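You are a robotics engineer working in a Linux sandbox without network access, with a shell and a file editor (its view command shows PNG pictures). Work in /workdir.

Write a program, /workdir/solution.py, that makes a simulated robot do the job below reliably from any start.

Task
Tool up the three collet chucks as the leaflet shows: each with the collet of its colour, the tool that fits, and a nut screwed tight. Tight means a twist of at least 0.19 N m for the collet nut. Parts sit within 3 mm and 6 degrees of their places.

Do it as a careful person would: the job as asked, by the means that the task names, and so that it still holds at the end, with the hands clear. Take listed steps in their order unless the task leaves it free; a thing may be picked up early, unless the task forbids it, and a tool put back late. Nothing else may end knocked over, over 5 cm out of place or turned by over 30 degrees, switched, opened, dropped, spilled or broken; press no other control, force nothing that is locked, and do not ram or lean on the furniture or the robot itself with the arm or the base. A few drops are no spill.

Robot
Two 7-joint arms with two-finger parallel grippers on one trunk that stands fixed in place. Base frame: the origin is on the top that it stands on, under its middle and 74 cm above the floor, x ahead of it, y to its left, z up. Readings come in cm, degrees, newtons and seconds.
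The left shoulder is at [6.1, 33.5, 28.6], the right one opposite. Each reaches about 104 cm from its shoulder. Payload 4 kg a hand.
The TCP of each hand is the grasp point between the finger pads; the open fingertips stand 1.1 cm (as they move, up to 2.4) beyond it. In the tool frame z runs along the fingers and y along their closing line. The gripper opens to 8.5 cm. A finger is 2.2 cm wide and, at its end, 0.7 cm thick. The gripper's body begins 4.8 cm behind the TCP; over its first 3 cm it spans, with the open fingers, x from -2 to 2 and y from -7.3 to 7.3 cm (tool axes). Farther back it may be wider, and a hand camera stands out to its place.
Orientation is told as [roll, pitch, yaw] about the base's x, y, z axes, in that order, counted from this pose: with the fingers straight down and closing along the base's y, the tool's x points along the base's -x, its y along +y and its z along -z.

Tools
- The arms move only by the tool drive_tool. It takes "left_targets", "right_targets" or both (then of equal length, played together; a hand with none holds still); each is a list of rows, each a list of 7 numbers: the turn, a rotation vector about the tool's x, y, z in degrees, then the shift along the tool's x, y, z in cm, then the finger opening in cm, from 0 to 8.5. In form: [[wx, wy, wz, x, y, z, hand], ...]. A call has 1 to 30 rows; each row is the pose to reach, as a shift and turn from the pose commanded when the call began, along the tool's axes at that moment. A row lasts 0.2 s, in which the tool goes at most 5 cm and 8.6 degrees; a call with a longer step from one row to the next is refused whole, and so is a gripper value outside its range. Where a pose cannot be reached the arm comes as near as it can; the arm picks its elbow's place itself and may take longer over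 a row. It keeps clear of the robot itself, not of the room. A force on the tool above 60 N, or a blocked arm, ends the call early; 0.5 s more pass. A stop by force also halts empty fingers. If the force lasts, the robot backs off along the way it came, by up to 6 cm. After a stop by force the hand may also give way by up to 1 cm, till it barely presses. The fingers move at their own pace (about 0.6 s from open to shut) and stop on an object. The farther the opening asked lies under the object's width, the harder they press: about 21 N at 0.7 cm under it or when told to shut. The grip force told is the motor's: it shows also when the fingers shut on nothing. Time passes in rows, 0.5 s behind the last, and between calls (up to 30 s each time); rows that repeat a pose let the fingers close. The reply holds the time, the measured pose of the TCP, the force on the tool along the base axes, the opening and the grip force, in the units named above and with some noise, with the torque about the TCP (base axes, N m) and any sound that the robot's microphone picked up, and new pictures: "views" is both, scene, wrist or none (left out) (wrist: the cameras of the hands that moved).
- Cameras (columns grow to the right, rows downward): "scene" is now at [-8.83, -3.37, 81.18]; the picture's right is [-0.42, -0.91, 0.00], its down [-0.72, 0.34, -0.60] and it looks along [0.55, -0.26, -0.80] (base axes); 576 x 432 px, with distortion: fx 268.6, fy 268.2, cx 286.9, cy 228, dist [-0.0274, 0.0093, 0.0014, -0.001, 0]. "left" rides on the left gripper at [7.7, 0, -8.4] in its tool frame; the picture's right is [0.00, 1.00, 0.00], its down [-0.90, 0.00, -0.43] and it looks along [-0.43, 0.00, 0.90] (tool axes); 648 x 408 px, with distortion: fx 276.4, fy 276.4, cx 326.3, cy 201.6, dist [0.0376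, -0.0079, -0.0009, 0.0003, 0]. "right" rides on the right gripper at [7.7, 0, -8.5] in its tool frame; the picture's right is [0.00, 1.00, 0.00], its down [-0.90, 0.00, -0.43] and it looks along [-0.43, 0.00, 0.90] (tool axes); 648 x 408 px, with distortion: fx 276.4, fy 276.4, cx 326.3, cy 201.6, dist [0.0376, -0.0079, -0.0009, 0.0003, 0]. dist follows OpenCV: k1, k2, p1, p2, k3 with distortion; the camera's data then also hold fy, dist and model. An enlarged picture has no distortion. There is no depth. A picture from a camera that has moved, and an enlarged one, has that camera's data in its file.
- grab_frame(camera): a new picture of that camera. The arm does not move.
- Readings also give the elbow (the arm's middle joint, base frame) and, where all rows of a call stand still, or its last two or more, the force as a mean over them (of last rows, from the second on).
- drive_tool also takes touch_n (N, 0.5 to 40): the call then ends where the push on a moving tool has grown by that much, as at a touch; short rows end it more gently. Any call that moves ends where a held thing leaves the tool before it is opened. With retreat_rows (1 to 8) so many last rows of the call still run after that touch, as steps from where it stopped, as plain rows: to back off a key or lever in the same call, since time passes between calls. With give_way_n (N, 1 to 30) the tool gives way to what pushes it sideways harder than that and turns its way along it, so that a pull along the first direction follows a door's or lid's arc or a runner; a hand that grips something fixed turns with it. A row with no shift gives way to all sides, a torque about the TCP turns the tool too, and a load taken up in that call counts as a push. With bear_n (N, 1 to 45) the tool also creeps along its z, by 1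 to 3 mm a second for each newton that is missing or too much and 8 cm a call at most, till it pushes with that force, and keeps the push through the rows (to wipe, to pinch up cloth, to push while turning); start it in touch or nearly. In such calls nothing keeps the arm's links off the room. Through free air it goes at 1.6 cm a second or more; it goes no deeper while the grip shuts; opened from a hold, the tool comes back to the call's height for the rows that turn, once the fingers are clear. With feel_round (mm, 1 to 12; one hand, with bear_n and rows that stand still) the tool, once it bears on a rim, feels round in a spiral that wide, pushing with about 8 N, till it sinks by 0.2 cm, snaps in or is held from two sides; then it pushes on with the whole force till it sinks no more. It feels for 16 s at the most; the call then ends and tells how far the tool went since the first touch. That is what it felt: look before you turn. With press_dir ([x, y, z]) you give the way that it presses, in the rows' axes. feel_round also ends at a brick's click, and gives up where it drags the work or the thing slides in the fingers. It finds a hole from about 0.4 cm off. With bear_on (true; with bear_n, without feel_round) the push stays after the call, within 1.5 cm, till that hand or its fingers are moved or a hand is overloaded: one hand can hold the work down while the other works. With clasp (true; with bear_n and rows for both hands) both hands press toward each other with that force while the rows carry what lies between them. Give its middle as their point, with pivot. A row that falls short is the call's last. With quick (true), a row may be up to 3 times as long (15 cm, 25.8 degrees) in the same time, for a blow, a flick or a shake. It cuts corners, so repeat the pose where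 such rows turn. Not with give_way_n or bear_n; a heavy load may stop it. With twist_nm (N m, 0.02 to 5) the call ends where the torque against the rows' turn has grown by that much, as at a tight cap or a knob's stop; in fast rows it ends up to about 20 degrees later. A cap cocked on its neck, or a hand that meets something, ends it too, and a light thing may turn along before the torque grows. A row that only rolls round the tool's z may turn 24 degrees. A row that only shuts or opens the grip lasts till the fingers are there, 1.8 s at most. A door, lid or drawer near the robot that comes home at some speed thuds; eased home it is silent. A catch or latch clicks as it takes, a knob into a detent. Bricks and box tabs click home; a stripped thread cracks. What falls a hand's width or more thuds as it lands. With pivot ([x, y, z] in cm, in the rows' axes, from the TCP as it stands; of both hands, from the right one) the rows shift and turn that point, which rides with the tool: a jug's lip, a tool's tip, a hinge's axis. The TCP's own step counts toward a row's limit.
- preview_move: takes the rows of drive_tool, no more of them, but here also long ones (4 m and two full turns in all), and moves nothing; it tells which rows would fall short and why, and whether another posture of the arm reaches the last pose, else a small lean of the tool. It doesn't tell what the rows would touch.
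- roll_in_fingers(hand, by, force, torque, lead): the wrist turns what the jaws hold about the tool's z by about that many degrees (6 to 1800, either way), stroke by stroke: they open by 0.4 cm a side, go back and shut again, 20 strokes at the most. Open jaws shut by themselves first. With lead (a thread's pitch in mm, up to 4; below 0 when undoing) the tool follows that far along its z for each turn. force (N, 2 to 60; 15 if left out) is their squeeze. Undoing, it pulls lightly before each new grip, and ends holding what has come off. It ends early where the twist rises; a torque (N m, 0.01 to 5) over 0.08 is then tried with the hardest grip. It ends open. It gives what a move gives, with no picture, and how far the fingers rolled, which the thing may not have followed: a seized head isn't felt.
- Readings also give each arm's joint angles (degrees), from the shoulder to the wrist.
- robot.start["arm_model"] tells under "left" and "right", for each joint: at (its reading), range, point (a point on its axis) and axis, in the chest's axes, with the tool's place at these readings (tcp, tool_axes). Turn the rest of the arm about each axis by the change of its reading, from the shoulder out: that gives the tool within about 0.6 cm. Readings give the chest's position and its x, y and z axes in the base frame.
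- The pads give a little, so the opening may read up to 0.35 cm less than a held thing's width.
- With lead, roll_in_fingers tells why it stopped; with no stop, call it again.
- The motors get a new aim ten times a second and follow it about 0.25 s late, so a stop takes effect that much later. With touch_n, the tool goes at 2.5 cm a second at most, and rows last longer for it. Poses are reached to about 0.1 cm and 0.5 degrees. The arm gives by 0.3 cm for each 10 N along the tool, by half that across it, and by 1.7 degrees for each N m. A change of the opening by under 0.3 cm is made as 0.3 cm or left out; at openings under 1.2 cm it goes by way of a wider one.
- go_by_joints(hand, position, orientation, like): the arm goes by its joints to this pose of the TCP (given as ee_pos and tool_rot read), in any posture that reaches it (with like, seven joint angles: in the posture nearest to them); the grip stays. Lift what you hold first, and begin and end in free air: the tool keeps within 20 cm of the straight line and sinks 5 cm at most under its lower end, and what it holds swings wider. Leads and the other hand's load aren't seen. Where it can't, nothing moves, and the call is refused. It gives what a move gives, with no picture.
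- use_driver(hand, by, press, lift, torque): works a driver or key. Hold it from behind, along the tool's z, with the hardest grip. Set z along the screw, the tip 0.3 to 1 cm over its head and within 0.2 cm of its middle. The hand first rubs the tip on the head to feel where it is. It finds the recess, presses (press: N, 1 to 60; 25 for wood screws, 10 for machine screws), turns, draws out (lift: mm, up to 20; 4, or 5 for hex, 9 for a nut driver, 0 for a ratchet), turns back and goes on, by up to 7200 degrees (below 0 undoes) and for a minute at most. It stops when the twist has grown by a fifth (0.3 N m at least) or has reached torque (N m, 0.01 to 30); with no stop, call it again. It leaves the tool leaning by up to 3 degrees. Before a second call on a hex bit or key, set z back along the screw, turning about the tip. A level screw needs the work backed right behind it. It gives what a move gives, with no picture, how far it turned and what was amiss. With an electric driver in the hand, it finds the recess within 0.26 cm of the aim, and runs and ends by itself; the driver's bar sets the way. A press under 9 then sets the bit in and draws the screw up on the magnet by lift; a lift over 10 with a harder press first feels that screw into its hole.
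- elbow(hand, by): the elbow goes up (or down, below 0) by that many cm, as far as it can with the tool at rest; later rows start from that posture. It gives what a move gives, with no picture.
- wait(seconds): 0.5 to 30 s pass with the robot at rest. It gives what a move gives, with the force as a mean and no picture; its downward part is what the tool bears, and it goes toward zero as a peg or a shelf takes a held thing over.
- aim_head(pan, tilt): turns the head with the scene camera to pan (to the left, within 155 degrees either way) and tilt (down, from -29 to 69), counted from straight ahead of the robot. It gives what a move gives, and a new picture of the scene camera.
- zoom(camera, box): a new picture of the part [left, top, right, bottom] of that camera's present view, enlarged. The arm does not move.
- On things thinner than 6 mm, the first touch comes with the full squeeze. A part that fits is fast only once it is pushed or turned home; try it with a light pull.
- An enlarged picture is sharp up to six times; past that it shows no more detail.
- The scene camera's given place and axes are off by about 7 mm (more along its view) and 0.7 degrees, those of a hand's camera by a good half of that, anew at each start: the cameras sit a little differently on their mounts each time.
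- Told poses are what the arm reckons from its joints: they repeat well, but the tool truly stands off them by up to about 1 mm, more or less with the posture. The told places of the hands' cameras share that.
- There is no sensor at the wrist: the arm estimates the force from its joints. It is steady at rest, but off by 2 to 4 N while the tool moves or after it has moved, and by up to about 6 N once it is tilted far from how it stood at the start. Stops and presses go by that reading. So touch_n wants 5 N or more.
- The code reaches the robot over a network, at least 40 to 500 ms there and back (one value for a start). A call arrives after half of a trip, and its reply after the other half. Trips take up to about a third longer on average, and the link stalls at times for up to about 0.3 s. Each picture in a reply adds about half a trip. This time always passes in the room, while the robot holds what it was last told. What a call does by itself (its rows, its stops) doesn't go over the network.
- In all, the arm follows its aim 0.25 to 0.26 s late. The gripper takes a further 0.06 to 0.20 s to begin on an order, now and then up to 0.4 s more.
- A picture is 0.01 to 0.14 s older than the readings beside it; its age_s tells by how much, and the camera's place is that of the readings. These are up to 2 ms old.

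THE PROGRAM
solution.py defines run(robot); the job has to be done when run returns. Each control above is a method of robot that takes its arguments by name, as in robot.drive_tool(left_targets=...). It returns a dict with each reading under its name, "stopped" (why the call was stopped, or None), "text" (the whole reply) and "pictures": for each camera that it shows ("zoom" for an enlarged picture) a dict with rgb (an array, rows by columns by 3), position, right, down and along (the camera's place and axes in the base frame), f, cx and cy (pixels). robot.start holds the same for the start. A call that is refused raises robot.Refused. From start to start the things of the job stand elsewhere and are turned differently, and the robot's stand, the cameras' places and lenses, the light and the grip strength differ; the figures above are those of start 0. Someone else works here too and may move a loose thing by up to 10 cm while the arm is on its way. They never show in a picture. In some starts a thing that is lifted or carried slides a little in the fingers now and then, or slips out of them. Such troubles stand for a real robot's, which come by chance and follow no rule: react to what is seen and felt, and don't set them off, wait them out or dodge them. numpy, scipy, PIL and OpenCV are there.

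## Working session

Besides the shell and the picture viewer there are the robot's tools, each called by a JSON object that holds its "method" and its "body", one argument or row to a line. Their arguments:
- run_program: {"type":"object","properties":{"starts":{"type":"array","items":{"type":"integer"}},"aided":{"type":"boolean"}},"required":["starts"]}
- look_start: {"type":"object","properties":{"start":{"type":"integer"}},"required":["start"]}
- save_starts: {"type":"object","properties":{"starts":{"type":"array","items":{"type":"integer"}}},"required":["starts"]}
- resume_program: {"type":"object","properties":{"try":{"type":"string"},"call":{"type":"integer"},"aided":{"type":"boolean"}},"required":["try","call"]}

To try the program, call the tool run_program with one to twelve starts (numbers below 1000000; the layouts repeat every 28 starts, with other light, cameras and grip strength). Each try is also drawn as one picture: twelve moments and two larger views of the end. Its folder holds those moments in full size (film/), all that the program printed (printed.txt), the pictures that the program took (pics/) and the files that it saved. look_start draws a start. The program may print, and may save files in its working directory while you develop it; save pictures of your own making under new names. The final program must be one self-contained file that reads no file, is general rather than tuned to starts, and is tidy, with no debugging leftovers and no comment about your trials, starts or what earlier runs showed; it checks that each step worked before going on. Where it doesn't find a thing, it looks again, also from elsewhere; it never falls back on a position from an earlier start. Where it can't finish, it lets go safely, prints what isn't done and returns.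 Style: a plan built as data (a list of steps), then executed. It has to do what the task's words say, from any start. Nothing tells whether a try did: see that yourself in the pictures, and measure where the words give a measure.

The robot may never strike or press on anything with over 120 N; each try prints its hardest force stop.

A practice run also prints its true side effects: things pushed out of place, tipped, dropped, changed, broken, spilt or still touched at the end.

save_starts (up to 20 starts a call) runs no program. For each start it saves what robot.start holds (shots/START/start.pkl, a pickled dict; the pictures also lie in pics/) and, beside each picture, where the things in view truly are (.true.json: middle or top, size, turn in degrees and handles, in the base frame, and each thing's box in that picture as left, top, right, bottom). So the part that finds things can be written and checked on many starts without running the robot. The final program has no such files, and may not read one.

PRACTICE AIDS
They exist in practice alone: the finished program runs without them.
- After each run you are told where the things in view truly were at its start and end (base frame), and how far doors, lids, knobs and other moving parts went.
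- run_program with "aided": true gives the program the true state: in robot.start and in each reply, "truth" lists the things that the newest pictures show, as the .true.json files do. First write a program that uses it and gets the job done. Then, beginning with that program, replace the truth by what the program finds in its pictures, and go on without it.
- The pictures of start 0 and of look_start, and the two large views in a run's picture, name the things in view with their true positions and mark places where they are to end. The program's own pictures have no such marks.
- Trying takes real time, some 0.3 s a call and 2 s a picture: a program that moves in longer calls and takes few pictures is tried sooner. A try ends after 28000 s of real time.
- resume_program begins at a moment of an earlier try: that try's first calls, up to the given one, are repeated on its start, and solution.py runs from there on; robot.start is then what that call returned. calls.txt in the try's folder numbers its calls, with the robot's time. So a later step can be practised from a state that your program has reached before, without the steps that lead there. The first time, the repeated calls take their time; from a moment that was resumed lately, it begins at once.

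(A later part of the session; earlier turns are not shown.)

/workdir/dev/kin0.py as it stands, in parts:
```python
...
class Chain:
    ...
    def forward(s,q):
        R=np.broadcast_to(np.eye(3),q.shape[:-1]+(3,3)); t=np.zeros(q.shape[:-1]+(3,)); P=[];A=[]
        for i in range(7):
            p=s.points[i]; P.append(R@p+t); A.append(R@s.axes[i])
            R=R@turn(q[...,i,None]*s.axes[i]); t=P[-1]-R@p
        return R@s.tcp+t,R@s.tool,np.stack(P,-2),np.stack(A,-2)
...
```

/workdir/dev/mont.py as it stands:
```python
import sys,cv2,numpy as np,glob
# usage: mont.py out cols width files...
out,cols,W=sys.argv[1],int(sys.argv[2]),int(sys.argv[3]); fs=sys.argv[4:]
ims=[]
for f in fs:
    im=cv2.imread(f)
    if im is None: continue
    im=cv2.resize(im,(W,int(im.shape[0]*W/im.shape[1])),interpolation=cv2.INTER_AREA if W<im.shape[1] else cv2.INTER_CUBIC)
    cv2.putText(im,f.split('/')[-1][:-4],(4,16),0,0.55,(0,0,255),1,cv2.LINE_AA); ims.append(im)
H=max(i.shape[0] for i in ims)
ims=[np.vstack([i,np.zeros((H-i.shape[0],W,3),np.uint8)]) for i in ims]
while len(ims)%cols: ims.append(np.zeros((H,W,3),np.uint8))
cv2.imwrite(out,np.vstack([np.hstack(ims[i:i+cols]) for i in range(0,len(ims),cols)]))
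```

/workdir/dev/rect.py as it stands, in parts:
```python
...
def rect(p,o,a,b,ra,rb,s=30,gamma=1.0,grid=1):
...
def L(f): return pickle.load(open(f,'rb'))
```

{"method": "run_program", "body": {
  "starts": [1,2,7,9,11,12,13,15,20,23,25,6]
}}

```text
start 1: the program ran to its end; ended at 17 s after 16 calls; force stops 0; side effects: none; picture: runs/011_start1/film.png
truly, at the start (base frame, cm): yellow collet middle [60.1, -17.9, 1.7], turned -174.0 degrees; grinding point middle [30.0, -7.0, 3.9], turned 0.0 degrees; green collet middle [29.9, -13.0, 2.1], turned -22.0 degrees; deburring brush middle [35.5, -7.0, 3.9], turned 0.0 degrees; red collet middle [31.3, -24.5, 1.7], turned 83.0 degrees; edge finder middle [24.5, -7.0, 3.9], turned 0.0 degrees; collet nut middle [60.0, -25.3, 1.0], turned 29.0 degrees; collet nut middle [80.6, -11.2, 1.0], turned -82.0 degrees; collet nut middle [71.2, -26.9, 1.0], turned -28.0 degrees; leaflet middle [57.5, 11.2, 13.3], turned 10.0 degrees
truly, at the end (base frame, cm): yellow collet middle [60.1, -17.9, 1.7], turned -174.0 degrees; grinding point middle [30.0, -7.0, 3.9], turned 0.0 degrees; green collet middle [29.9, -13.0, 2.1], turned -22.0 degrees; deburring brush middle [35.5, -7.0, 3.9], turned 0.0 degrees; red collet middle [31.3, -24.5, 1.7], turned 83.0 degrees; edge finder middle [24.5, -7.0, 3.9], turned 0.0 degrees; collet nut middle [60.0, -25.3, 1.0], turned 29.0 degrees; collet nut middle [80.6, -11.2, 1.0], turned -82.0 degrees; collet nut middle [71.2, -26.9, 1.0], turned -28.0 degrees; leaflet middle [57.5, 11.2, 13.3], turned 10.0 degrees
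gq t 2.3 [42.61, 29.7, 44.78] [0.0, -0.1, 32.5] F [-0.1, 0.7, -1.3] T [-0.13, 0.0, 0.02] w 8.53 0.1 None
[3.1, 8.0, -2.3, 72.0, 0.4, 99.9, 142.1]
gq t 5.6 [42.63, -29.63, 44.81] [0.1, -0.1, 36.9] F [-2.6, -2.8, 0.8] T [0.45, -0.27, -0.01] w 8.53 0.0 None
[6.5, 7.9, 2.0, 72.1, -0.4, 100.0, -147.7]
 t 14.8 [42.63, -29.67, 44.78] [0.0, -0.1, 36.9] F [-3.0, -2.6, 0.9] T [0.53, -0.4, 0.03] w 0.0 19.6 None
 t 16.4 [42.65, 29.66, 44.76] [0.0, -0.1, 32.4] F [-0.1, 0.8, -1.2] T [-0.14, 0.01, 0.02] w 0.0 20.1 None

start 2: the program ran to its end; ended at 14 s after 16 calls; force stops 0; side effects: none; picture: runs/011_start2/film.png
truly, at the start (base frame, cm): yellow collet middle [47.7, -23.9, 1.7], turned 99.0 degrees; grinding point middle [20.0, -7.0, 3.9], turned 0.0 degrees; green collet middle [39.6, -28.1, 1.7], turned 131.0 degrees; deburring brush middle [25.5, -7.0, 3.9], turned 0.0 degrees; red collet middle [31.4, -1.8, 1.7], turned 179.0 degrees; edge finder middle [14.5, -7.0, 3.9], turned 0.0 degrees; collet nut middle [71.3, 1.7, 1.0], turned 43.0 degrees; collet nut middle [58.1, -2.6, 1.0], turned -162.0 degrees; collet nut middle [91.5, -11.1, 1.0], turned 79.0 degrees; leaflet middle [42.2, 13.1, 13.3], turned 3.0 degrees
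truly, at the end (base frame, cm): yellow collet middle [47.7, -23.9, 1.7], turned 99.0 degrees; grinding point middle [20.0, -7.0, 3.9], turned 0.0 degrees; green collet middle [39.6, -28.1, 1.7], turned 131.0 degrees; deburring brush middle [25.5, -7.0, 3.9], turned 0.0 degrees; red collet middle [31.4, -1.8, 1.7], turned 179.0 degrees; edge finder middle [14.5, -7.0, 3.9], turned 0.0 degrees; collet nut middle [71.3, 1.7, 1.0], turned 43.0 degrees; collet nut middle [58.1, -2.6, 1.0], turned -162.0 degrees; collet nut middle [91.5, -11.1, 1.0], turned 79.0 degrees; leaflet middle [42.2, 13.1, 13.3], turned 3.0 degrees
gq t 2.1 [42.65, 29.7, 44.81] [0.0, -0.2, 32.1] F [1.1, 0.8, 1.3] T [-0.06, -0.01, -0.09] w 8.52 0.0 None
[3.1, 7.9, -2.3, 72.0, 0.4, 99.9, 142.6]
gq t 6.8 [42.65, -29.69, 44.79] [-0.2, -0.1, -36.4] F [-0.3, -0.2, -0.5] T [-0.15, 0.05, 0.16] w 8.52 0.0 None
[3.1, 8.1, -2.5, 71.9, 0.5, 100.1, 138.1]
 t 12.8 [42.66, -29.69, 44.76] [-0.2, -0.1, -36.4] F [-0.3, -0.2, -0.7] T [-0.15, 0.07, 0.15] w 0.0 33.5 None
 t 14.2 [42.68, 29.65, 44.79] [0.0, -0.2, 32.0] F [1.5, 0.4, 1.3] T [0.01, 0.04, -0.11] w 0.0 33.4 None

start 7: the program ran to its end; ended at 14 s after 16 calls; force stops 0; side effects: none; picture: runs/011_start7/film.png
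truly, at the start (base frame, cm): yellow collet middle [58.6, -3.5, 1.7], turned -107.0 degrees; grinding point middle [20.0, -7.0, 3.9], turned 0.0 degrees; green collet middle [33.4, -0.1, 1.7], turned 89.0 degrees; deburring brush middle [25.5, -7.0, 3.9], turned 0.0 degrees; red collet middle [6.4, -12.0, 1.7], turned 135.0 degrees; edge finder middle [14.5, -7.0, 3.9], turned 0.0 degrees; collet nut middle [71.2, -12.1, 1.0], turned -99.0 degrees; collet nut middle [70.0, 0.2, 1.0], turned -89.0 degrees; collet nut middle [81.4, -24.7, 1.0], turned -72.0 degrees; leaflet middle [44.9, 17.4, 13.3], turned 8.0 degrees
truly, at the end (base frame, cm): yellow collet middle [58.6, -3.5, 1.7], turned -107.0 degrees; grinding point middle [20.0, -7.0, 3.9], turned 0.0 degrees; green collet middle [33.4, -0.1, 1.7], turned 89.0 degrees; deburring brush middle [25.5, -7.0, 3.9], turned 0.0 degrees; red collet middle [6.4, -12.0, 1.7], turned 135.0 degrees; edge finder middle [14.5, -7.0, 3.9], turned 0.0 degrees; collet nut middle [71.2, -12.1, 1.0], turned -99.0 degrees; collet nut middle [70.0, 0.2, 1.0], turned -89.0 degrees; collet nut middle [81.4, -24.7, 1.0], turned -72.0 degrees; leaflet middle [44.9, 17.4, 13.3], turned 8.0 degrees
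gq t 1.9 [42.65, 29.67, 44.77] [-0.2, 0.0, 36.2] F [-0.8, 0.4, -1.0] T [0.01, -0.13, 0.1] w 8.51 0.1 None
[4.0, 7.9, -1.1, 72.1, 0.0, 99.9, 138.8]
gq t 6.5 [42.64, -29.68, 44.75] [-0.1, 0.0, -35.9] F [-0.6, 0.1, -1.7] T [-0.11, -0.15, -0.06] w 8.51 0.0 None
[3.0, 8.1, -2.5, 71.9, 0.4, 100.0, 138.8]
 t 12.1 [42.64, -29.67, 44.71] [-0.1, 0.0, -35.9] F [-0.6, 0.1, -1.7] T [-0.12, -0.15, -0.06] w 0.0 34.5 None
 t 13.9 [42.65, 29.64, 44.76] [-0.1, 0.0, 36.6] F [-1.3, 0.1, -0.3] T [0.03, -0.21, 0.13] w 0.0 32.0 None

start 9: the program ran to its end; ended at 12 s after 16 calls; force stops 0; side effects: none; picture: runs/011_start9/film.png
truly, at the start (base frame, cm): yellow collet middle [44.2, -3.5, 1.7], turned -137.0 degrees; grinding point middle [30.0, -7.0, 3.9], turned 0.0 degrees; green collet middle [25.5, -22.6, 1.7], turned 3.0 degrees; deburring brush middle [35.5, -7.0, 3.9], turned 0.0 degrees; red collet middle [65.1, -2.9, 1.7], turned 110.0 degrees; edge finder middle [24.5, -7.0, 3.9], turned 0.0 degrees; collet nut middle [69.6, -24.4, 1.0], turned 148.0 degrees; collet nut middle [97.0, -5.1, 1.0], turned -33.0 degrees; collet nut middle [88.2, -10.5, 1.0], turned 70.0 degrees; leaflet middle [62.0, 14.3, 13.3], turned 12.0 degrees
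truly, at the end (base frame, cm): yellow collet middle [44.2, -3.5, 1.7], turned -137.0 degrees; grinding point middle [30.0, -7.0, 3.9], turned 0.0 degrees; green collet middle [25.5, -22.6, 1.7], turned 3.0 degrees; deburring brush middle [35.5, -7.0, 3.9], turned 0.0 degrees; red collet middle [65.1, -2.9, 1.7], turned 110.0 degrees; edge finder middle [24.5, -7.0, 3.9], turned 0.0 degrees; collet nut middle [69.6, -24.4, 1.0], turned 148.0 degrees; collet nut middle [97.0, -5.1, 1.0], turned -33.0 degrees; collet nut middle [88.2, -10.5, 1.0], turned 70.0 degrees; leaflet middle [62.0, 14.3, 13.3], turned 12.0 degrees
gq t 2.5 [42.62, 29.63, 44.82] [0.0, 0.1, 32.1] F [-0.3, -0.3, 0.2] T [0.08, -0.22, 0.04] w 8.53 0.1 None
[5.2, 8.0, 0.3, 71.9, -0.1, 100.1, 142.9]
gq t 7.1 [42.65, -29.66, 44.75] [0.1, 0.1, -37.2] F [1.3, 2.1, -1.9] T [-0.32, -0.1, -0.02] w 8.53 0.0 None
[3.2, 8.0, -2.1, 72.0, 0.1, 100.0, 137.6]
 t 10.9 [42.67, -29.65, 44.74] [0.1, 0.1, -37.1] F [0.9, 2.1, -2.1] T [-0.31, -0.17, 0.0] w 0.0 22.4 None
 t 12.2 [42.68, 29.65, 44.77] [0.1, 0.1, 32.1] F [0.3, -0.8, -0.7] T [0.1, -0.12, 0.03] w 0.0 21.0 None

start 11: the program ran to its end; ended at 12 s after 16 calls; force stops 0; side effects: none; picture: runs/011_start11/film.png
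truly, at the start (base frame, cm): yellow collet middle [32.6, 7.3, 1.7], turned -151.0 degrees; grinding point middle [23.0, 20.0, 3.9], turned -90.0 degrees; green collet middle [4.7, 14.0, 1.7], turned -27.0 degrees; deburring brush middle [23.0, 14.5, 3.9], turned -90.0 degrees; red collet middle [20.6, 33.9, 1.7], turned -63.0 degrees; edge finder middle [23.0, 25.5, 3.9], turned -90.0 degrees; collet nut middle [10.0, -13.7, 1.0], turned 158.0 degrees; collet nut middle [31.9, -14.9, 1.0], turned -5.0 degrees; leaflet middle [52.3, -3.1, 13.3], turned -102.0 degrees
truly, at the end (base frame, cm): yellow collet middle [32.6, 7.3, 1.7], turned -151.0 degrees; grinding point middle [23.0, 20.0, 3.9], turned -90.0 degrees; green collet middle [4.7, 14.0, 1.7], turned -27.0 degrees; deburring brush middle [23.0, 14.5, 3.9], turned -90.0 degrees; red collet middle [20.6, 33.9, 1.7], turned -63.0 degrees; edge finder middle [23.0, 25.5, 3.9], turned -90.0 degrees; collet nut middle [10.0, -13.7, 1.0], turned 158.0 degrees; collet nut middle [12.9, -40.5, 1.0], turned -123.0 degrees; collet nut middle [31.9, -14.9, 1.0], turned -5.0 degrees
gq t 4.2 [42.69, 29.61, 44.76] [0.1, 0.0, 28.5] F [-0.9, -0.1, 1.8] T [0.0, -0.13, -0.02] w 8.51 0.1 None
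[4.8, 8.1, -0.5, 71.8, 0.1, 100.2, 146.3]
gq t 6.1 [42.64, -29.74, 44.75] [0.0, 0.1, -34.4] F [0.1, 0.1, 0.2] T [0.08, -0.05, -0.04] w 8.51 0.1 None
[2.3, 8.1, -3.2, 71.9, 0.4, 100.1, 140.2]
 t 11.0 [42.66, -29.71, 44.74] [0.0, 0.1, -34.4] F [0.0, 0.2, 0.4] T [0.1, -0.04, -0.05] w 0.0 17.5 None
 t 12.4 [42.7, 29.62, 44.72] [0.2, 0.1, 28.4] F [-0.9, -0.1, 1.7] T [0.0, -0.14, -0.03] w 0.0 18.2 None

start 12: the program ran to its end; ended at 14 s after 16 calls; force stops 0; side effects: none; picture: runs/011_start12/film.png
truly, at the start (base frame, cm): yellow collet middle [24.4, 6.1, 1.7], turned 6.0 degrees; grinding point middle [30.0, -7.0, 3.9], turned 0.0 degrees; green collet middle [43.7, -28.8, 1.7], turned -22.0 degrees; deburring brush middle [35.5, -7.0, 3.9], turned 0.0 degrees; red collet middle [31.0, 2.7, 1.7], turned 146.0 degrees; edge finder middle [24.5, -7.0, 3.9], turned 0.0 degrees; collet nut middle [62.3, -19.6, 1.0], turned 58.0 degrees; collet nut middle [99.4, -5.5, 1.0], turned 0.0 degrees; collet nut middle [51.1, -19.4, 1.0], turned 174.0 degrees; leaflet middle [59.2, 19.4, 13.3], turned -2.0 degrees
truly, at the end (base frame, cm): yellow collet middle [24.4, 6.1, 1.7], turned 6.0 degrees; grinding point middle [30.0, -7.0, 3.9], turned 0.0 degrees; green collet middle [43.7, -28.8, 1.7], turned -22.0 degrees; deburring brush middle [35.5, -7.0, 3.9], turned 0.0 degrees; red collet middle [31.0, 2.7, 1.7], turned 146.0 degrees; edge finder middle [24.5, -7.0, 3.9], turned 0.0 degrees; collet nut middle [62.3, -19.6, 1.0], turned 58.0 degrees; collet nut middle [99.4, -5.5, 1.0], turned 0.0 degrees; collet nut middle [51.1, -19.4, 1.0], turned 174.0 degrees; leaflet middle [59.2, 19.4, 13.3], turned -2.0 degrees
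gq t 1.8 [42.68, 29.73, 44.72] [0.0, 0.0, 37.9] F [-0.3, -0.7, 1.2] T [0.11, -0.07, 0.02] w 8.51 0.1 None
[4.7, 8.1, -0.3, 72.0, 0.0, 100.0, 137.2]
gq t 6.5 [42.68, -29.63, 44.73] [-0.2, 0.0, -34.0] F [0.3, 0.6, -0.4] T [-0.08, -0.03, 0.02] w 8.51 0.0 None
[4.1, 8.1, -1.4, 71.9, 0.4, 100.1, 140.6]
 t 12.4 [42.69, -29.63, 44.69] [-0.2, 0.0, -34.4] F [1.2, -0.3, -1.7] T [0.12, 0.19, 0.03] w 0.0 19.9 None
 t 14.1 [42.69, 29.66, 44.75] [0.0, 0.1, 37.9] F [-0.4, 0.1, 1.0] T [-0.01, -0.07, 0.02] w 0.0 21.0 None

start 13: the program ran to its end; ended at 13 s after 16 calls; force stops 0; side effects: none; picture: runs/011_start13/film.png
truly, at the start (base frame, cm): yellow collet middle [35.0, 54.2, 1.7], turned 178.0 degrees; grinding point middle [51.6, 40.3, 3.9], turned -135.0 degrees; green collet middle [65.6, 49.3, 1.7], turned 95.0 degrees; deburring brush middle [47.7, 36.4, 3.9], turned -135.0 degrees; red collet middle [52.0, 55.8, 1.7], turned 82.0 degrees; edge finder middle [55.5, 44.2, 3.9], turned -135.0 degrees; collet nut middle [30.9, 14.5, 1.0], turned 139.0 degrees; collet nut middle [21.4, -1.4, 1.0], turned 95.0 degrees; collet nut middle [4.6, -15.3, 1.0], turned 165.0 degrees; leaflet middle [51.6, 9.3, 13.3], turned -149.0 degrees
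truly, at the end (base frame, cm): yellow collet middle [35.0, 54.2, 1.7], turned 178.0 degrees; grinding point middle [51.6, 40.3, 3.9], turned -135.0 degrees; green collet middle [65.6, 49.3, 1.7], turned 95.0 degrees; deburring brush middle [47.7, 36.4, 3.9], turned -135.0 degrees; red collet middle [52.0, 55.8, 1.7], turned 82.0 degrees; edge finder middle [55.5, 44.2, 3.9], turned -135.0 degrees; collet nut middle [30.9, 14.5, 1.0], turned 139.0 degrees; collet nut middle [21.4, -1.4, 1.0], turned 95.0 degrees; collet nut middle [4.6, -15.3, 1.0], turned 165.0 degrees; leaflet middle [51.6, 9.3, 13.3], turned -149.0 degrees
gq t 2.1 [42.63, 29.6, 44.75] [0.0, 0.3, -37.7] F [0.4, 0.7, -0.8] T [-0.28, 0.01, 0.04] w 8.51 0.0 None
[6.6, 8.1, 1.8, 71.9, -0.1, 100.2, -147.2]
gq t 5.0 [42.68, -29.69, 44.74] [0.2, 0.1, -42.4] F [0.3, 0.8, 1.1] T [0.24, 0.25, -0.11] w 8.51 0.1 None
[4.9, 8.0, 0.1, 72.0, -0.2, 99.9, 132.8]
 t 11.1 [42.68, -29.66, 44.72] [0.1, 0.1, -42.9] F [0.9, 0.7, 1.4] T [0.23, 0.42, -0.11] w 0.0 20.1 None
 t 12.6 [42.64, 29.65, 44.74] [-0.1, 0.2, -37.6] F [0.3, 0.8, -0.6] T [-0.28, -0.01, 0.04] w 0.0 19.4 None

start 15: the program ran to its end; ended at 20 s after 16 calls; force stops 0; side effects: none; picture: runs/011_start15/film.png
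truly, at the start (base frame, cm): yellow collet middle [30.8, 13.1, 1.7], turned 30.0 degrees; grinding point middle [23.0, 35.0, 3.9], turned -90.0 degrees; green collet middle [31.6, 44.5, 1.7], turned 8.0 degrees; deburring brush middle [23.0, 29.5, 3.9], turned -90.0 degrees; red collet middle [31.9, 36.3, 1.7], turned -153.0 degrees; edge finder middle [23.0, 40.5, 3.9], turned -90.0 degrees; collet nut middle [10.8, -8.3, 1.0], turned 109.0 degrees; collet nut middle [22.7, -14.7, 1.0], turned -156.0 degrees; collet nut middle [16.2, -41.4, 1.0], turned 8.0 degrees; leaflet middle [54.4, 10.9, 13.3], turned -102.0 degrees
truly, at the end (base frame, cm): yellow collet middle [30.8, 13.1, 1.7], turned 30.0 degrees; grinding point middle [23.0, 35.0, 3.9], turned -90.0 degrees; green collet middle [31.6, 44.5, 1.7], turned 8.0 degrees; deburring brush middle [23.0, 29.5, 3.9], turned -90.0 degrees; red collet middle [31.9, 36.3, 1.7], turned -153.0 degrees; edge finder middle [23.0, 40.5, 3.9], turned -90.0 degrees; collet nut middle [10.8, -8.3, 1.0], turned 109.0 degrees; collet nut middle [22.7, -14.7, 1.0], turned -156.0 degrees; collet nut middle [16.2, -41.4, 1.0], turned 8.0 degrees; leaflet middle [54.4, 10.9, 13.3], turned -102.0 degrees
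gq t 3.5 [42.68, 29.61, 44.79] [-0.2, 0.0, -35.3] F [1.3, 1.3, -0.4] T [-0.22, 0.19, 0.05] w 8.53 0.1 None
[5.8, 8.1, 1.1, 71.9, -0.3, 100.1, -149.5]
gq t 6.3 [42.65, -29.69, 44.72] [-0.1, -0.1, -33.9] F [1.0, 0.9, 1.1] T [-0.18, 0.28, -0.05] w 8.53 0.1 None
[2.5, 8.1, -3.2, 72.0, 0.6, 100.0, 140.5]
 t 18.2 [42.65, -29.73, 44.71] [-0.1, -0.1, -33.9] F [1.0, 0.7, 0.9] T [-0.12, 0.16, 0.04] w 0.0 34.2 None
 t 19.9 [42.68, 29.62, 44.78] [-0.2, 0.0, -35.3] F [1.2, 1.3, -0.3] T [-0.21, 0.18, 0.05] w 0.0 34.5 None

start 20: the program ran to its end; ended at 9 s after 16 calls; force stops 0; side effects: none; picture: runs/011_start20/film.png
truly, at the start (base frame, cm): yellow collet middle [58.9, -2.6, 1.7], turned -103.0 degrees; grinding point middle [70.0, 7.0, 3.9], turned 180.0 degrees; green collet middle [72.3, 25.2, 1.7], turned 73.0 degrees; deburring brush middle [64.5, 7.0, 3.9], turned -180.0 degrees; red collet middle [37.8, -5.9, 1.7], turned 0.0 degrees; edge finder middle [75.5, 7.0, 3.9], turned 180.0 degrees; collet nut middle [29.9, 23.8, 1.0], turned -9.0 degrees; collet nut middle [8.5, 19.7, 1.0], turned 18.0 degrees; collet nut middle [2.1, 10.4, 1.0], turned 127.0 degrees; leaflet middle [55.2, -23.4, 13.3], turned -173.0 degrees
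truly, at the end (base frame, cm): yellow collet middle [58.9, -2.6, 1.7], turned -103.0 degrees; grinding point middle [70.0, 7.0, 3.9], turned 180.0 degrees; green collet middle [72.3, 25.2, 1.7], turned 73.0 degrees; deburring brush middle [64.5, 7.0, 3.9], turned -180.0 degrees; red collet middle [37.8, -5.9, 1.7], turned 0.0 degrees; edge finder middle [75.5, 7.0, 3.9], turned 180.0 degrees; collet nut middle [29.9, 23.8, 1.0], turned -9.0 degrees; collet nut middle [8.5, 19.7, 1.0], turned 18.0 degrees; collet nut middle [2.1, 10.4, 1.0], turned 127.0 degrees; leaflet middle [55.2, -23.4, 13.3], turned -173.0 degrees
gq t 2.9 [42.66, 29.62, 44.75] [0.1, 0.0, 13.5] F [-0.6, 0.4, 0.6] T [0.12, 0.04, 0.04] w 8.51 0.0 None
[3.9, 8.1, -1.5, 72.0, 0.3, 100.0, 161.1]
gq t 4.4 [42.61, -29.74, 44.83] [0.0, 0.0, -34.2] F [0.8, 2.1, -1.2] T [-0.31, 0.24, 0.04] w 8.51 0.1 None
[3.2, 8.0, -2.0, 71.8, 0.2, 100.1, 140.6]
 t 8.0 [42.6, -29.65, 44.73] [0.1, 0.0, -34.2] F [1.3, 1.8, -0.5] T [-0.32, 0.28, 0.05] w 0.0 31.8 None
 t 9.4 [42.68, 29.63, 44.73] [0.1, 0.0, 13.5] F [-0.6, 0.3, 0.6] T [0.13, 0.05, 0.03] w 0.0 29.7 None

start 23: the program ran to its end; ended at 13 s after 16 calls; force stops 0; side effects: none; picture: runs/011_start23/film.png
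truly, at the start (base frame, cm): yellow collet middle [4.6, 8.5, 1.7], turned 168.0 degrees; grinding point middle [23.0, 30.0, 3.9], turned -90.0 degrees; green collet middle [31.8, 12.2, 1.7], turned -114.0 degrees; deburring brush middle [23.0, 24.5, 3.9], turned -90.0 degrees; red collet middle [28.5, 7.1, 1.7], turned 155.0 degrees; edge finder middle [23.0, 35.5, 3.9], turned -90.0 degrees; collet nut middle [31.0, -13.5, 1.0], turned -171.0 degrees; collet nut middle [26.5, -28.9, 1.0], turned 80.0 degrees; collet nut middle [15.1, -20.2, 1.0], turned -159.0 degrees; leaflet middle [49.2, -0.6, 13.3], turned -92.0 degrees
truly, at the end (base frame, cm): yellow collet middle [4.6, 8.5, 1.7], turned 168.0 degrees; grinding point middle [23.0, 30.0, 3.9], turned -90.0 degrees; green collet middle [31.8, 12.2, 1.7], turned -114.0 degrees; deburring brush middle [23.0, 24.5, 3.9], turned -90.0 degrees; red collet middle [28.5, 7.1, 1.7], turned 155.0 degrees; edge finder middle [23.0, 35.5, 3.9], turned -90.0 degrees; collet nut middle [31.0, -13.5, 1.0], turned -171.0 degrees; collet nut middle [26.5, -28.9, 1.0], turned 80.0 degrees; collet nut middle [15.1, -20.2, 1.0], turned -159.0 degrees
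gq t 1.7 [42.7, 29.66, 44.77] [-0.2, 0.0, 27.5] F [-1.4, 0.9, 1.0] T [-0.15, -0.31, -0.05] w 8.52 0.0 None
[4.1, 7.9, -0.9, 72.1, 0.0, 99.8, 147.5]
gq t 5.8 [42.65, -29.71, 44.76] [-0.2, 0.1, -33.9] F [-0.4, 0.1, -0.3] T [-0.11, 0.21, -0.16] w 8.52 0.1 None
[3.5, 8.2, -1.9, 71.8, 0.4, 100.3, 140.8]
 t 11.3 [42.65, -29.7, 44.75] [-0.2, 0.1, -33.9] F [-0.5, 0.1, -0.4] T [-0.12, 0.18, -0.16] w 0.0 32.3 None
 t 13.0 [42.69, 29.61, 44.75] [-0.1, -0.1, 27.4] F [-1.5, 1.0, 1.0] T [-0.18, -0.34, -0.04] w 0.0 32.2 None

start 25: the program ran to its end; ended at 11 s after 16 calls; force stops 0; side effects: none; picture: runs/011_start25/film.png
truly, at the start (base frame, cm): yellow collet middle [56.2, 25.2, 1.7], turned -12.0 degrees; grinding point middle [70.0, 7.0, 3.9], turned 180.0 degrees; green collet middle [61.9, 22.7, 1.7], turned 98.0 degrees; deburring brush middle [64.5, 7.0, 3.9], turned -180.0 degrees; red collet middle [80.9, 22.2, 1.7], turned 88.0 degrees; edge finder middle [75.5, 7.0, 3.9], turned 180.0 degrees; collet nut middle [10.6, 9.9, 1.0], turned 8.0 degrees; collet nut middle [13.2, 16.8, 1.0], turned 76.0 degrees; collet nut middle [0.3, 21.7, 1.0], turned 79.0 degrees; leaflet middle [48.3, -19.5, 13.3], turned -161.0 degrees
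truly, at the end (base frame, cm): yellow collet middle [56.2, 25.2, 1.7], turned -12.0 degrees; grinding point middle [70.0, 7.0, 3.9], turned 180.0 degrees; green collet middle [61.9, 22.7, 1.7], turned 98.0 degrees; deburring brush middle [64.5, 7.0, 3.9], turned -180.0 degrees; red collet middle [80.9, 22.2, 1.7], turned 88.0 degrees; edge finder middle [75.5, 7.0, 3.9], turned 180.0 degrees; collet nut middle [10.6, 9.9, 1.0], turned 8.0 degrees; collet nut middle [13.2, 16.8, 1.0], turned 76.0 degrees; collet nut middle [0.3, 21.7, 1.0], turned 79.0 degrees; leaflet middle [48.3, -19.5, 13.3], turned -161.0 degrees
gq t 3.4 [42.68, 29.65, 44.76] [-0.1, 0.0, -39.9] F [1.4, -0.8, -0.6] T [0.18, 0.13, -0.03] w 8.51 0.1 None
[6.1, 8.0, 1.4, 72.0, -0.2, 100.0, -144.8]
gq t 5.7 [42.62, -29.66, 44.85] [0.2, 0.1, -40.6] F [-0.6, -0.2, 0.6] T [0.0, 0.01, -0.05] w 8.51 0.1 None
[6.7, 7.8, 2.2, 72.0, -0.5, 100.0, 134.9]
 t 9.7 [42.64, -29.61, 44.8] [0.1, 0.1, -40.5] F [-0.5, -0.1, 0.6] T [0.01, 0.04, -0.03] w 0.0 17.0 None
 t 11.1 [42.68, 29.66, 44.74] [-0.1, 0.0, -39.9] F [1.4, -0.7, -0.7] T [0.18, 0.12, -0.03] w 0.0 17.1 None

start 6: the program ran to its end; ended at 12 s after 16 calls; force stops 0; side effects: none; picture: runs/011_start6/film.png
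truly, at the start (base frame, cm): yellow collet middle [47.0, -24.5, 1.7], turned 52.0 degrees; grinding point middle [30.0, -7.0, 3.9], turned 0.0 degrees; green collet middle [49.1, 1.4, 1.7], turned -56.0 degrees; deburring brush middle [35.5, -7.0, 3.9], turned 0.0 degrees; red collet middle [45.2, -32.3, 1.7], turned 6.0 degrees; edge finder middle [24.5, -7.0, 3.9], turned 0.0 degrees; collet nut middle [58.1, 1.9, 1.0], turned -23.0 degrees; collet nut middle [68.4, -25.9, 1.0], turned -50.0 degrees; collet nut middle [85.6, -10.0, 1.0], turned 116.0 degrees; leaflet middle [50.5, 22.7, 13.3], turned 14.0 degrees
truly, at the end (base frame, cm): yellow collet middle [47.0, -24.5, 1.7], turned 52.0 degrees; grinding point middle [30.0, -7.0, 3.9], turned 0.0 degrees; green collet middle [49.1, 1.4, 1.7], turned -56.0 degrees; deburring brush middle [35.5, -7.0, 3.9], turned 0.0 degrees; red collet middle [45.2, -32.3, 1.7], turned 6.0 degrees; edge finder middle [24.5, -7.0, 3.9], turned 0.0 degrees; collet nut middle [58.1, 1.9, 1.0], turned -23.0 degrees; collet nut middle [68.4, -25.9, 1.0], turned -50.0 degrees; collet nut middle [85.6, -10.0, 1.0], turned 116.0 degrees; leaflet middle [50.5, 22.7, 13.3], turned 14.0 degrees
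gq t 2.1 [42.64, 29.66, 44.75] [0.1, -0.1, 33.0] F [0.9, -1.4, 1.3] T [0.17, 0.11, -0.08] w 8.52 0.0 None
[2.7, 8.1, -3.1, 72.0, 0.6, 100.0, 141.4]
gq t 6.2 [42.67, -29.64, 44.77] [0.0, 0.1, -31.4] F [0.9, 0.5, -0.2] T [-0.07, 0.18, -0.06] w 8.52 0.0 None
[2.7, 8.2, -2.8, 71.8, 0.3, 100.2, 143.2]
 t 10.8 [42.68, -29.64, 44.74] [0.0, 0.1, -31.4] F [0.9, 0.6, -0.2] T [-0.08, 0.17, -0.05] w 0.0 23.5 None
 t 12.2 [42.63, 29.65, 44.76] [0.0, -0.1, 33.0] F [0.7, -1.6, 1.5] T [0.2, 0.1, -0.1] w 0.0 22.3 None
```

```bash
cd /workdir; ls runs; grep -h ' w 0.0' runs/0[12]*/printed.txt | sed 's/.* w //' | tr '\n' ';'
```

```text
002_start1
004_start15
005_start0
006_start0
007_start0
008_start0
009_start0
010_start0
011_start1
011_start11
011_start12
011_start13
011_start15
011_start2
011_start20
011_start23
011_start25
011_start6
011_start7
011_start9
0.0 19.6 None;0.0 20.1 None;0.0 17.5 None;0.0 18.2 None;0.0 19.9 None;0.0 21.0 None;0.0 20.1 None;0.0 19.4 None;0.0 34.2 None;0.0 34.5 None;0.0 33.5 None;0.0 33.4 None;0.0 31.8 None;0.0 29.7 None;0.0 32.3 None;0.0 32.2 None;0.0 17.0 None;0.0 17.1 None;0.0 23.5 None;0.0 22.3 None;0.0 34.5 None;0.0 32.0 None;0.0 22.4 None;0.0 21.0 None;
```

```bash
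cd /workdir/runs; python3 ../dev/mont.py ../pics/a.png 3 620 011_start15/sc.png 011_start15/left.png 011_start15/right.png 011_start13/sc.png 011_start13/left.png 011_start13/right.png 011_start25/sc.png 011_start25/left.png 011_start1/t01.png
```

```text
(no output)
```

View /workdir/pics/a.png

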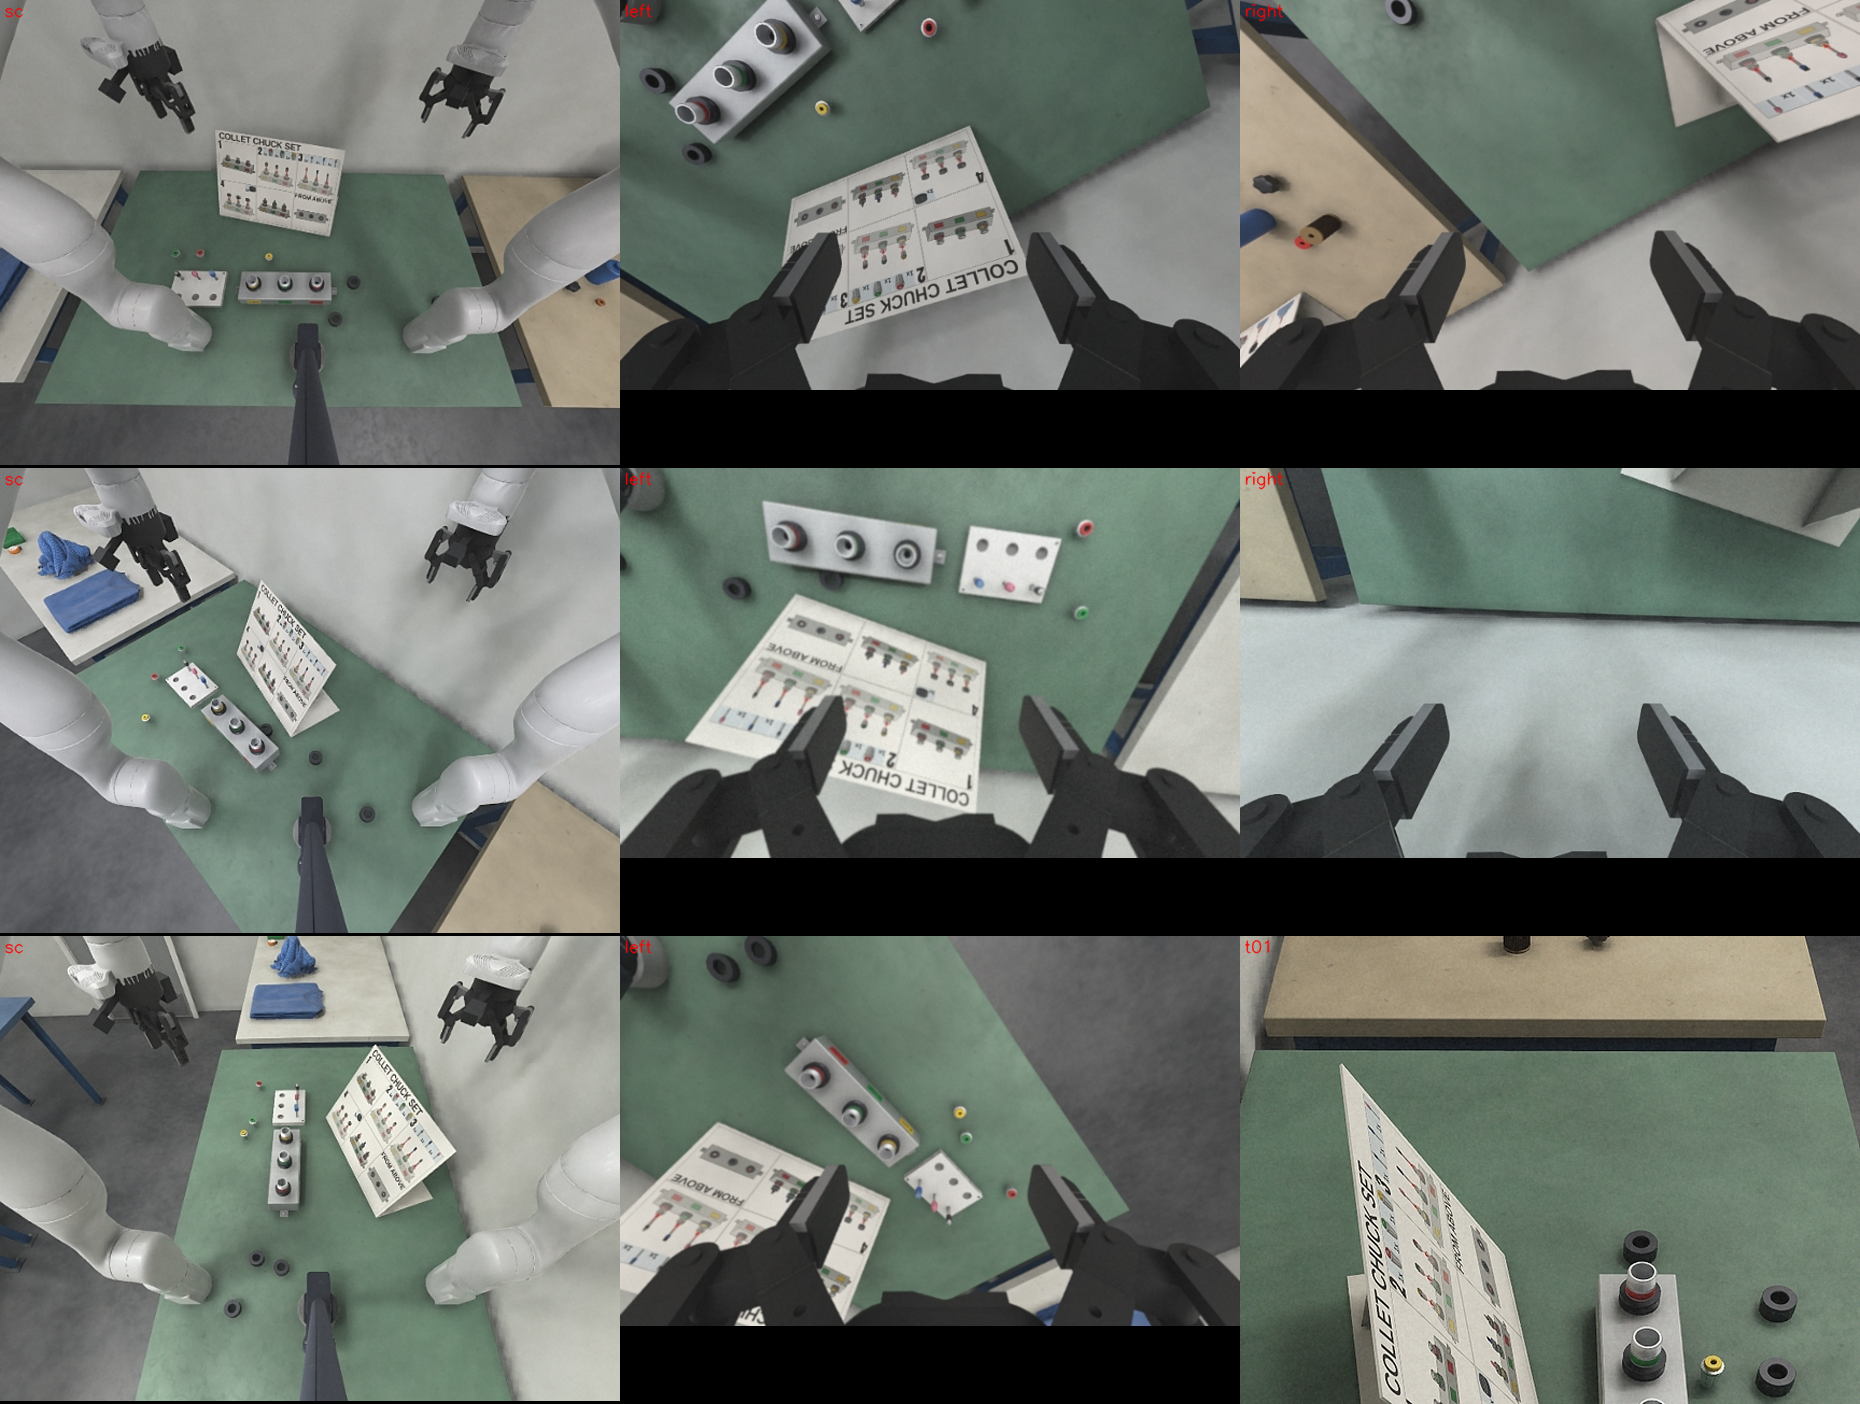

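```bash
cd /workdir; cat > dev/c1.py <<'E'
exec(open('dev/rect.py').read())
import json
out=[]
for s in range(28):
    d=L(f'shots/{s}/start.pkl'); row=[]
    for c in ('scene','left','right'):
        im=cv2.GaussianBlur(d['pictures'][c]['rgb'].astype(np.float32),(0,0),2)+4
        a=np.log(im[...,1]/im[...,0]); b=np.log(im[...,1]/im[...,2])
        m=(a>0.13)&(b>0.04)&(im[...,1]>40); n=(np.abs(a)<0.12)&(np.abs(b)<0.12)&(im[...,1]>120)
        f=lambda x,m: np.percentile(x[m],[10,50,90]).round(2) if m.sum()>500 else np.zeros(3)
        row.append('%.2f %.2f sd %.2f G%3d | n %5.2f %5.2f'%(f(a,m)[1],f(b,m)[1],f(a,m)[2]-f(a,m)[0],f(im[...,1],m)[1],f(a,n)[1],f(b,n)[1]))
    if s%2==0 or s in(5,25): print('%2d'%s,'  ||  '.join(row))
ims=[]
for s,yaw,c in ((15,-90,(30,15)),(13,-135,(42.4,21.2)),(1,0,(50,0)),(25,180,(50,0))):
    p=L(f'runs/011_start{s}/sc.pkl'); a=np.array([np.cos(np.radians(yaw)),np.sin(np.radians(yaw)),0]); b=np.cross([0,0,1],a)
    ims.append(rect(p,[*c,0],a,b,(-80,80),(-50,50),s=5.5,grid=10))
cv2.imwrite('pics/a.png',np.vstack([np.hstack(ims[:2]),np.hstack(ims[2:])]))
exec(open('dev/kin0.py').read())
ch=Chain(L('shots/0/start.pkl'),'left'); print(ch.forward(np.radians([-11.8, 41.4, -99.3, 60.3, 48.2, 117.3, 175.6]))[2].round(1))
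E
python3 dev/c1.py
```

```text
 0 0.21 0.12 sd 0.06 G127 | n  0.03  0.03  ||  0.21 0.08 sd 0.06 G125 | n  0.03  0.01  ||  0.20 0.17 sd 0.04 G127 | n  0.01  0.03
 2 0.19 0.14 sd 0.07 G112 | n  0.02  0.05  ||  0.17 0.12 sd 0.07 G140 | n  0.01  0.05  ||  0.21 0.13 sd 0.06 G129 | n  0.03  0.03
 4 0.19 0.12 sd 0.06 G134 | n  0.03  0.03  ||  0.14 0.15 sd 0.06 G131 | n -0.02  0.08  ||  0.16 0.16 sd 0.04 G150 | n -0.02  0.04
 5 0.15 0.17 sd 0.03 G129 | n -0.03  0.06  ||  0.28 0.07 sd 0.06 G158 | n  0.12 -0.01  ||  0.16 0.16 sd 0.04 G173 | n -0.02  0.02
 6 0.24 0.10 sd 0.07 G124 | n  0.08  0.01  ||  0.18 0.12 sd 0.07 G119 | n  0.02  0.05  ||  0.18 0.14 sd 0.06 G139 | n  0.00  0.06
 8 0.18 0.13 sd 0.05 G131 | n  0.01  0.03  ||  0.16 0.12 sd 0.05 G122 | n -0.01  0.03  ||  0.23 0.12 sd 0.04 G125 | n  0.05  0.00
10 0.16 0.14 sd 0.04 G137 | n -0.01  0.03  ||  0.15 0.19 sd 0.03 G128 | n -0.04  0.08  ||  0.19 0.11 sd 0.06 G132 | n  0.01  0.00
12 0.19 0.11 sd 0.06 G126 | n  0.01  0.01  ||  0.17 0.11 sd 0.07 G138 | n  0.00  0.03  ||  0.21 0.10 sd 0.05 G175 | n  0.03 -0.03
14 0.17 0.09 sd 0.06 G131 | n  0.01  0.01  ||  0.16 0.09 sd 0.05 G155 | n -0.01  0.02  ||  0.22 0.10 sd 0.04 G152 | n  0.03 -0.04
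16 0.20 0.07 sd 0.06 G131 | n  0.03 -0.02  ||  0.18 0.09 sd 0.06 G144 | n  0.00  0.01  ||  0.22 0.09 sd 0.05 G156 | n  0.04 -0.04
18 0.20 0.14 sd 0.07 G128 | n  0.03  0.04  ||  0.18 0.14 sd 0.08 G141 | n  0.00  0.06  ||  0.21 0.16 sd 0.05 G139 | n  0.02  0.04
20 0.17 0.15 sd 0.06 G131 | n -0.01  0.05  ||  0.23 0.11 sd 0.05 G136 | n  0.05 -0.01  ||  0.18 0.14 sd 0.06 G124 | n -0.00  0.05
22 0.15 0.16 sd 0.04 G140 | n -0.02  0.04  ||  0.14 0.20 sd 0.02 G132 | n -0.05  0.09  ||  0.16 0.19 sd 0.03 G146 | n -0.03  0.05
24 0.17 0.16 sd 0.05 G109 | n -0.01  0.06  ||  0.15 0.18 sd 0.04 G116 | n -0.04  0.08  ||  0.16 0.18 sd 0.04 G101 | n -0.03  0.08
25 0.18 0.14 sd 0.06 G135 | n  0.01  0.04  ||  0.18 0.15 sd 0.04 G133 | n -0.00  0.01  ||  0.16 0.17 sd 0.04 G122 | n -0.03  0.07
26 0.20 0.09 sd 0.06 G130 | n  0.04  0.01  ||  0.20 0.10 sd 0.06 G117 | n  0.03  0.02  ||  0.23 0.10 sd 0.06 G116 | n  0.03  0.01
[[ 6.  33.  15.7]
 [ 5.9 33.5 28.6]
 [19.4 37.  44.4]
 [32.5 39.8 60.5]
 [40.2 23.3 70.6]
 [44.4 14.9 75.6]
 [44.6 14.9 58.8]]
```

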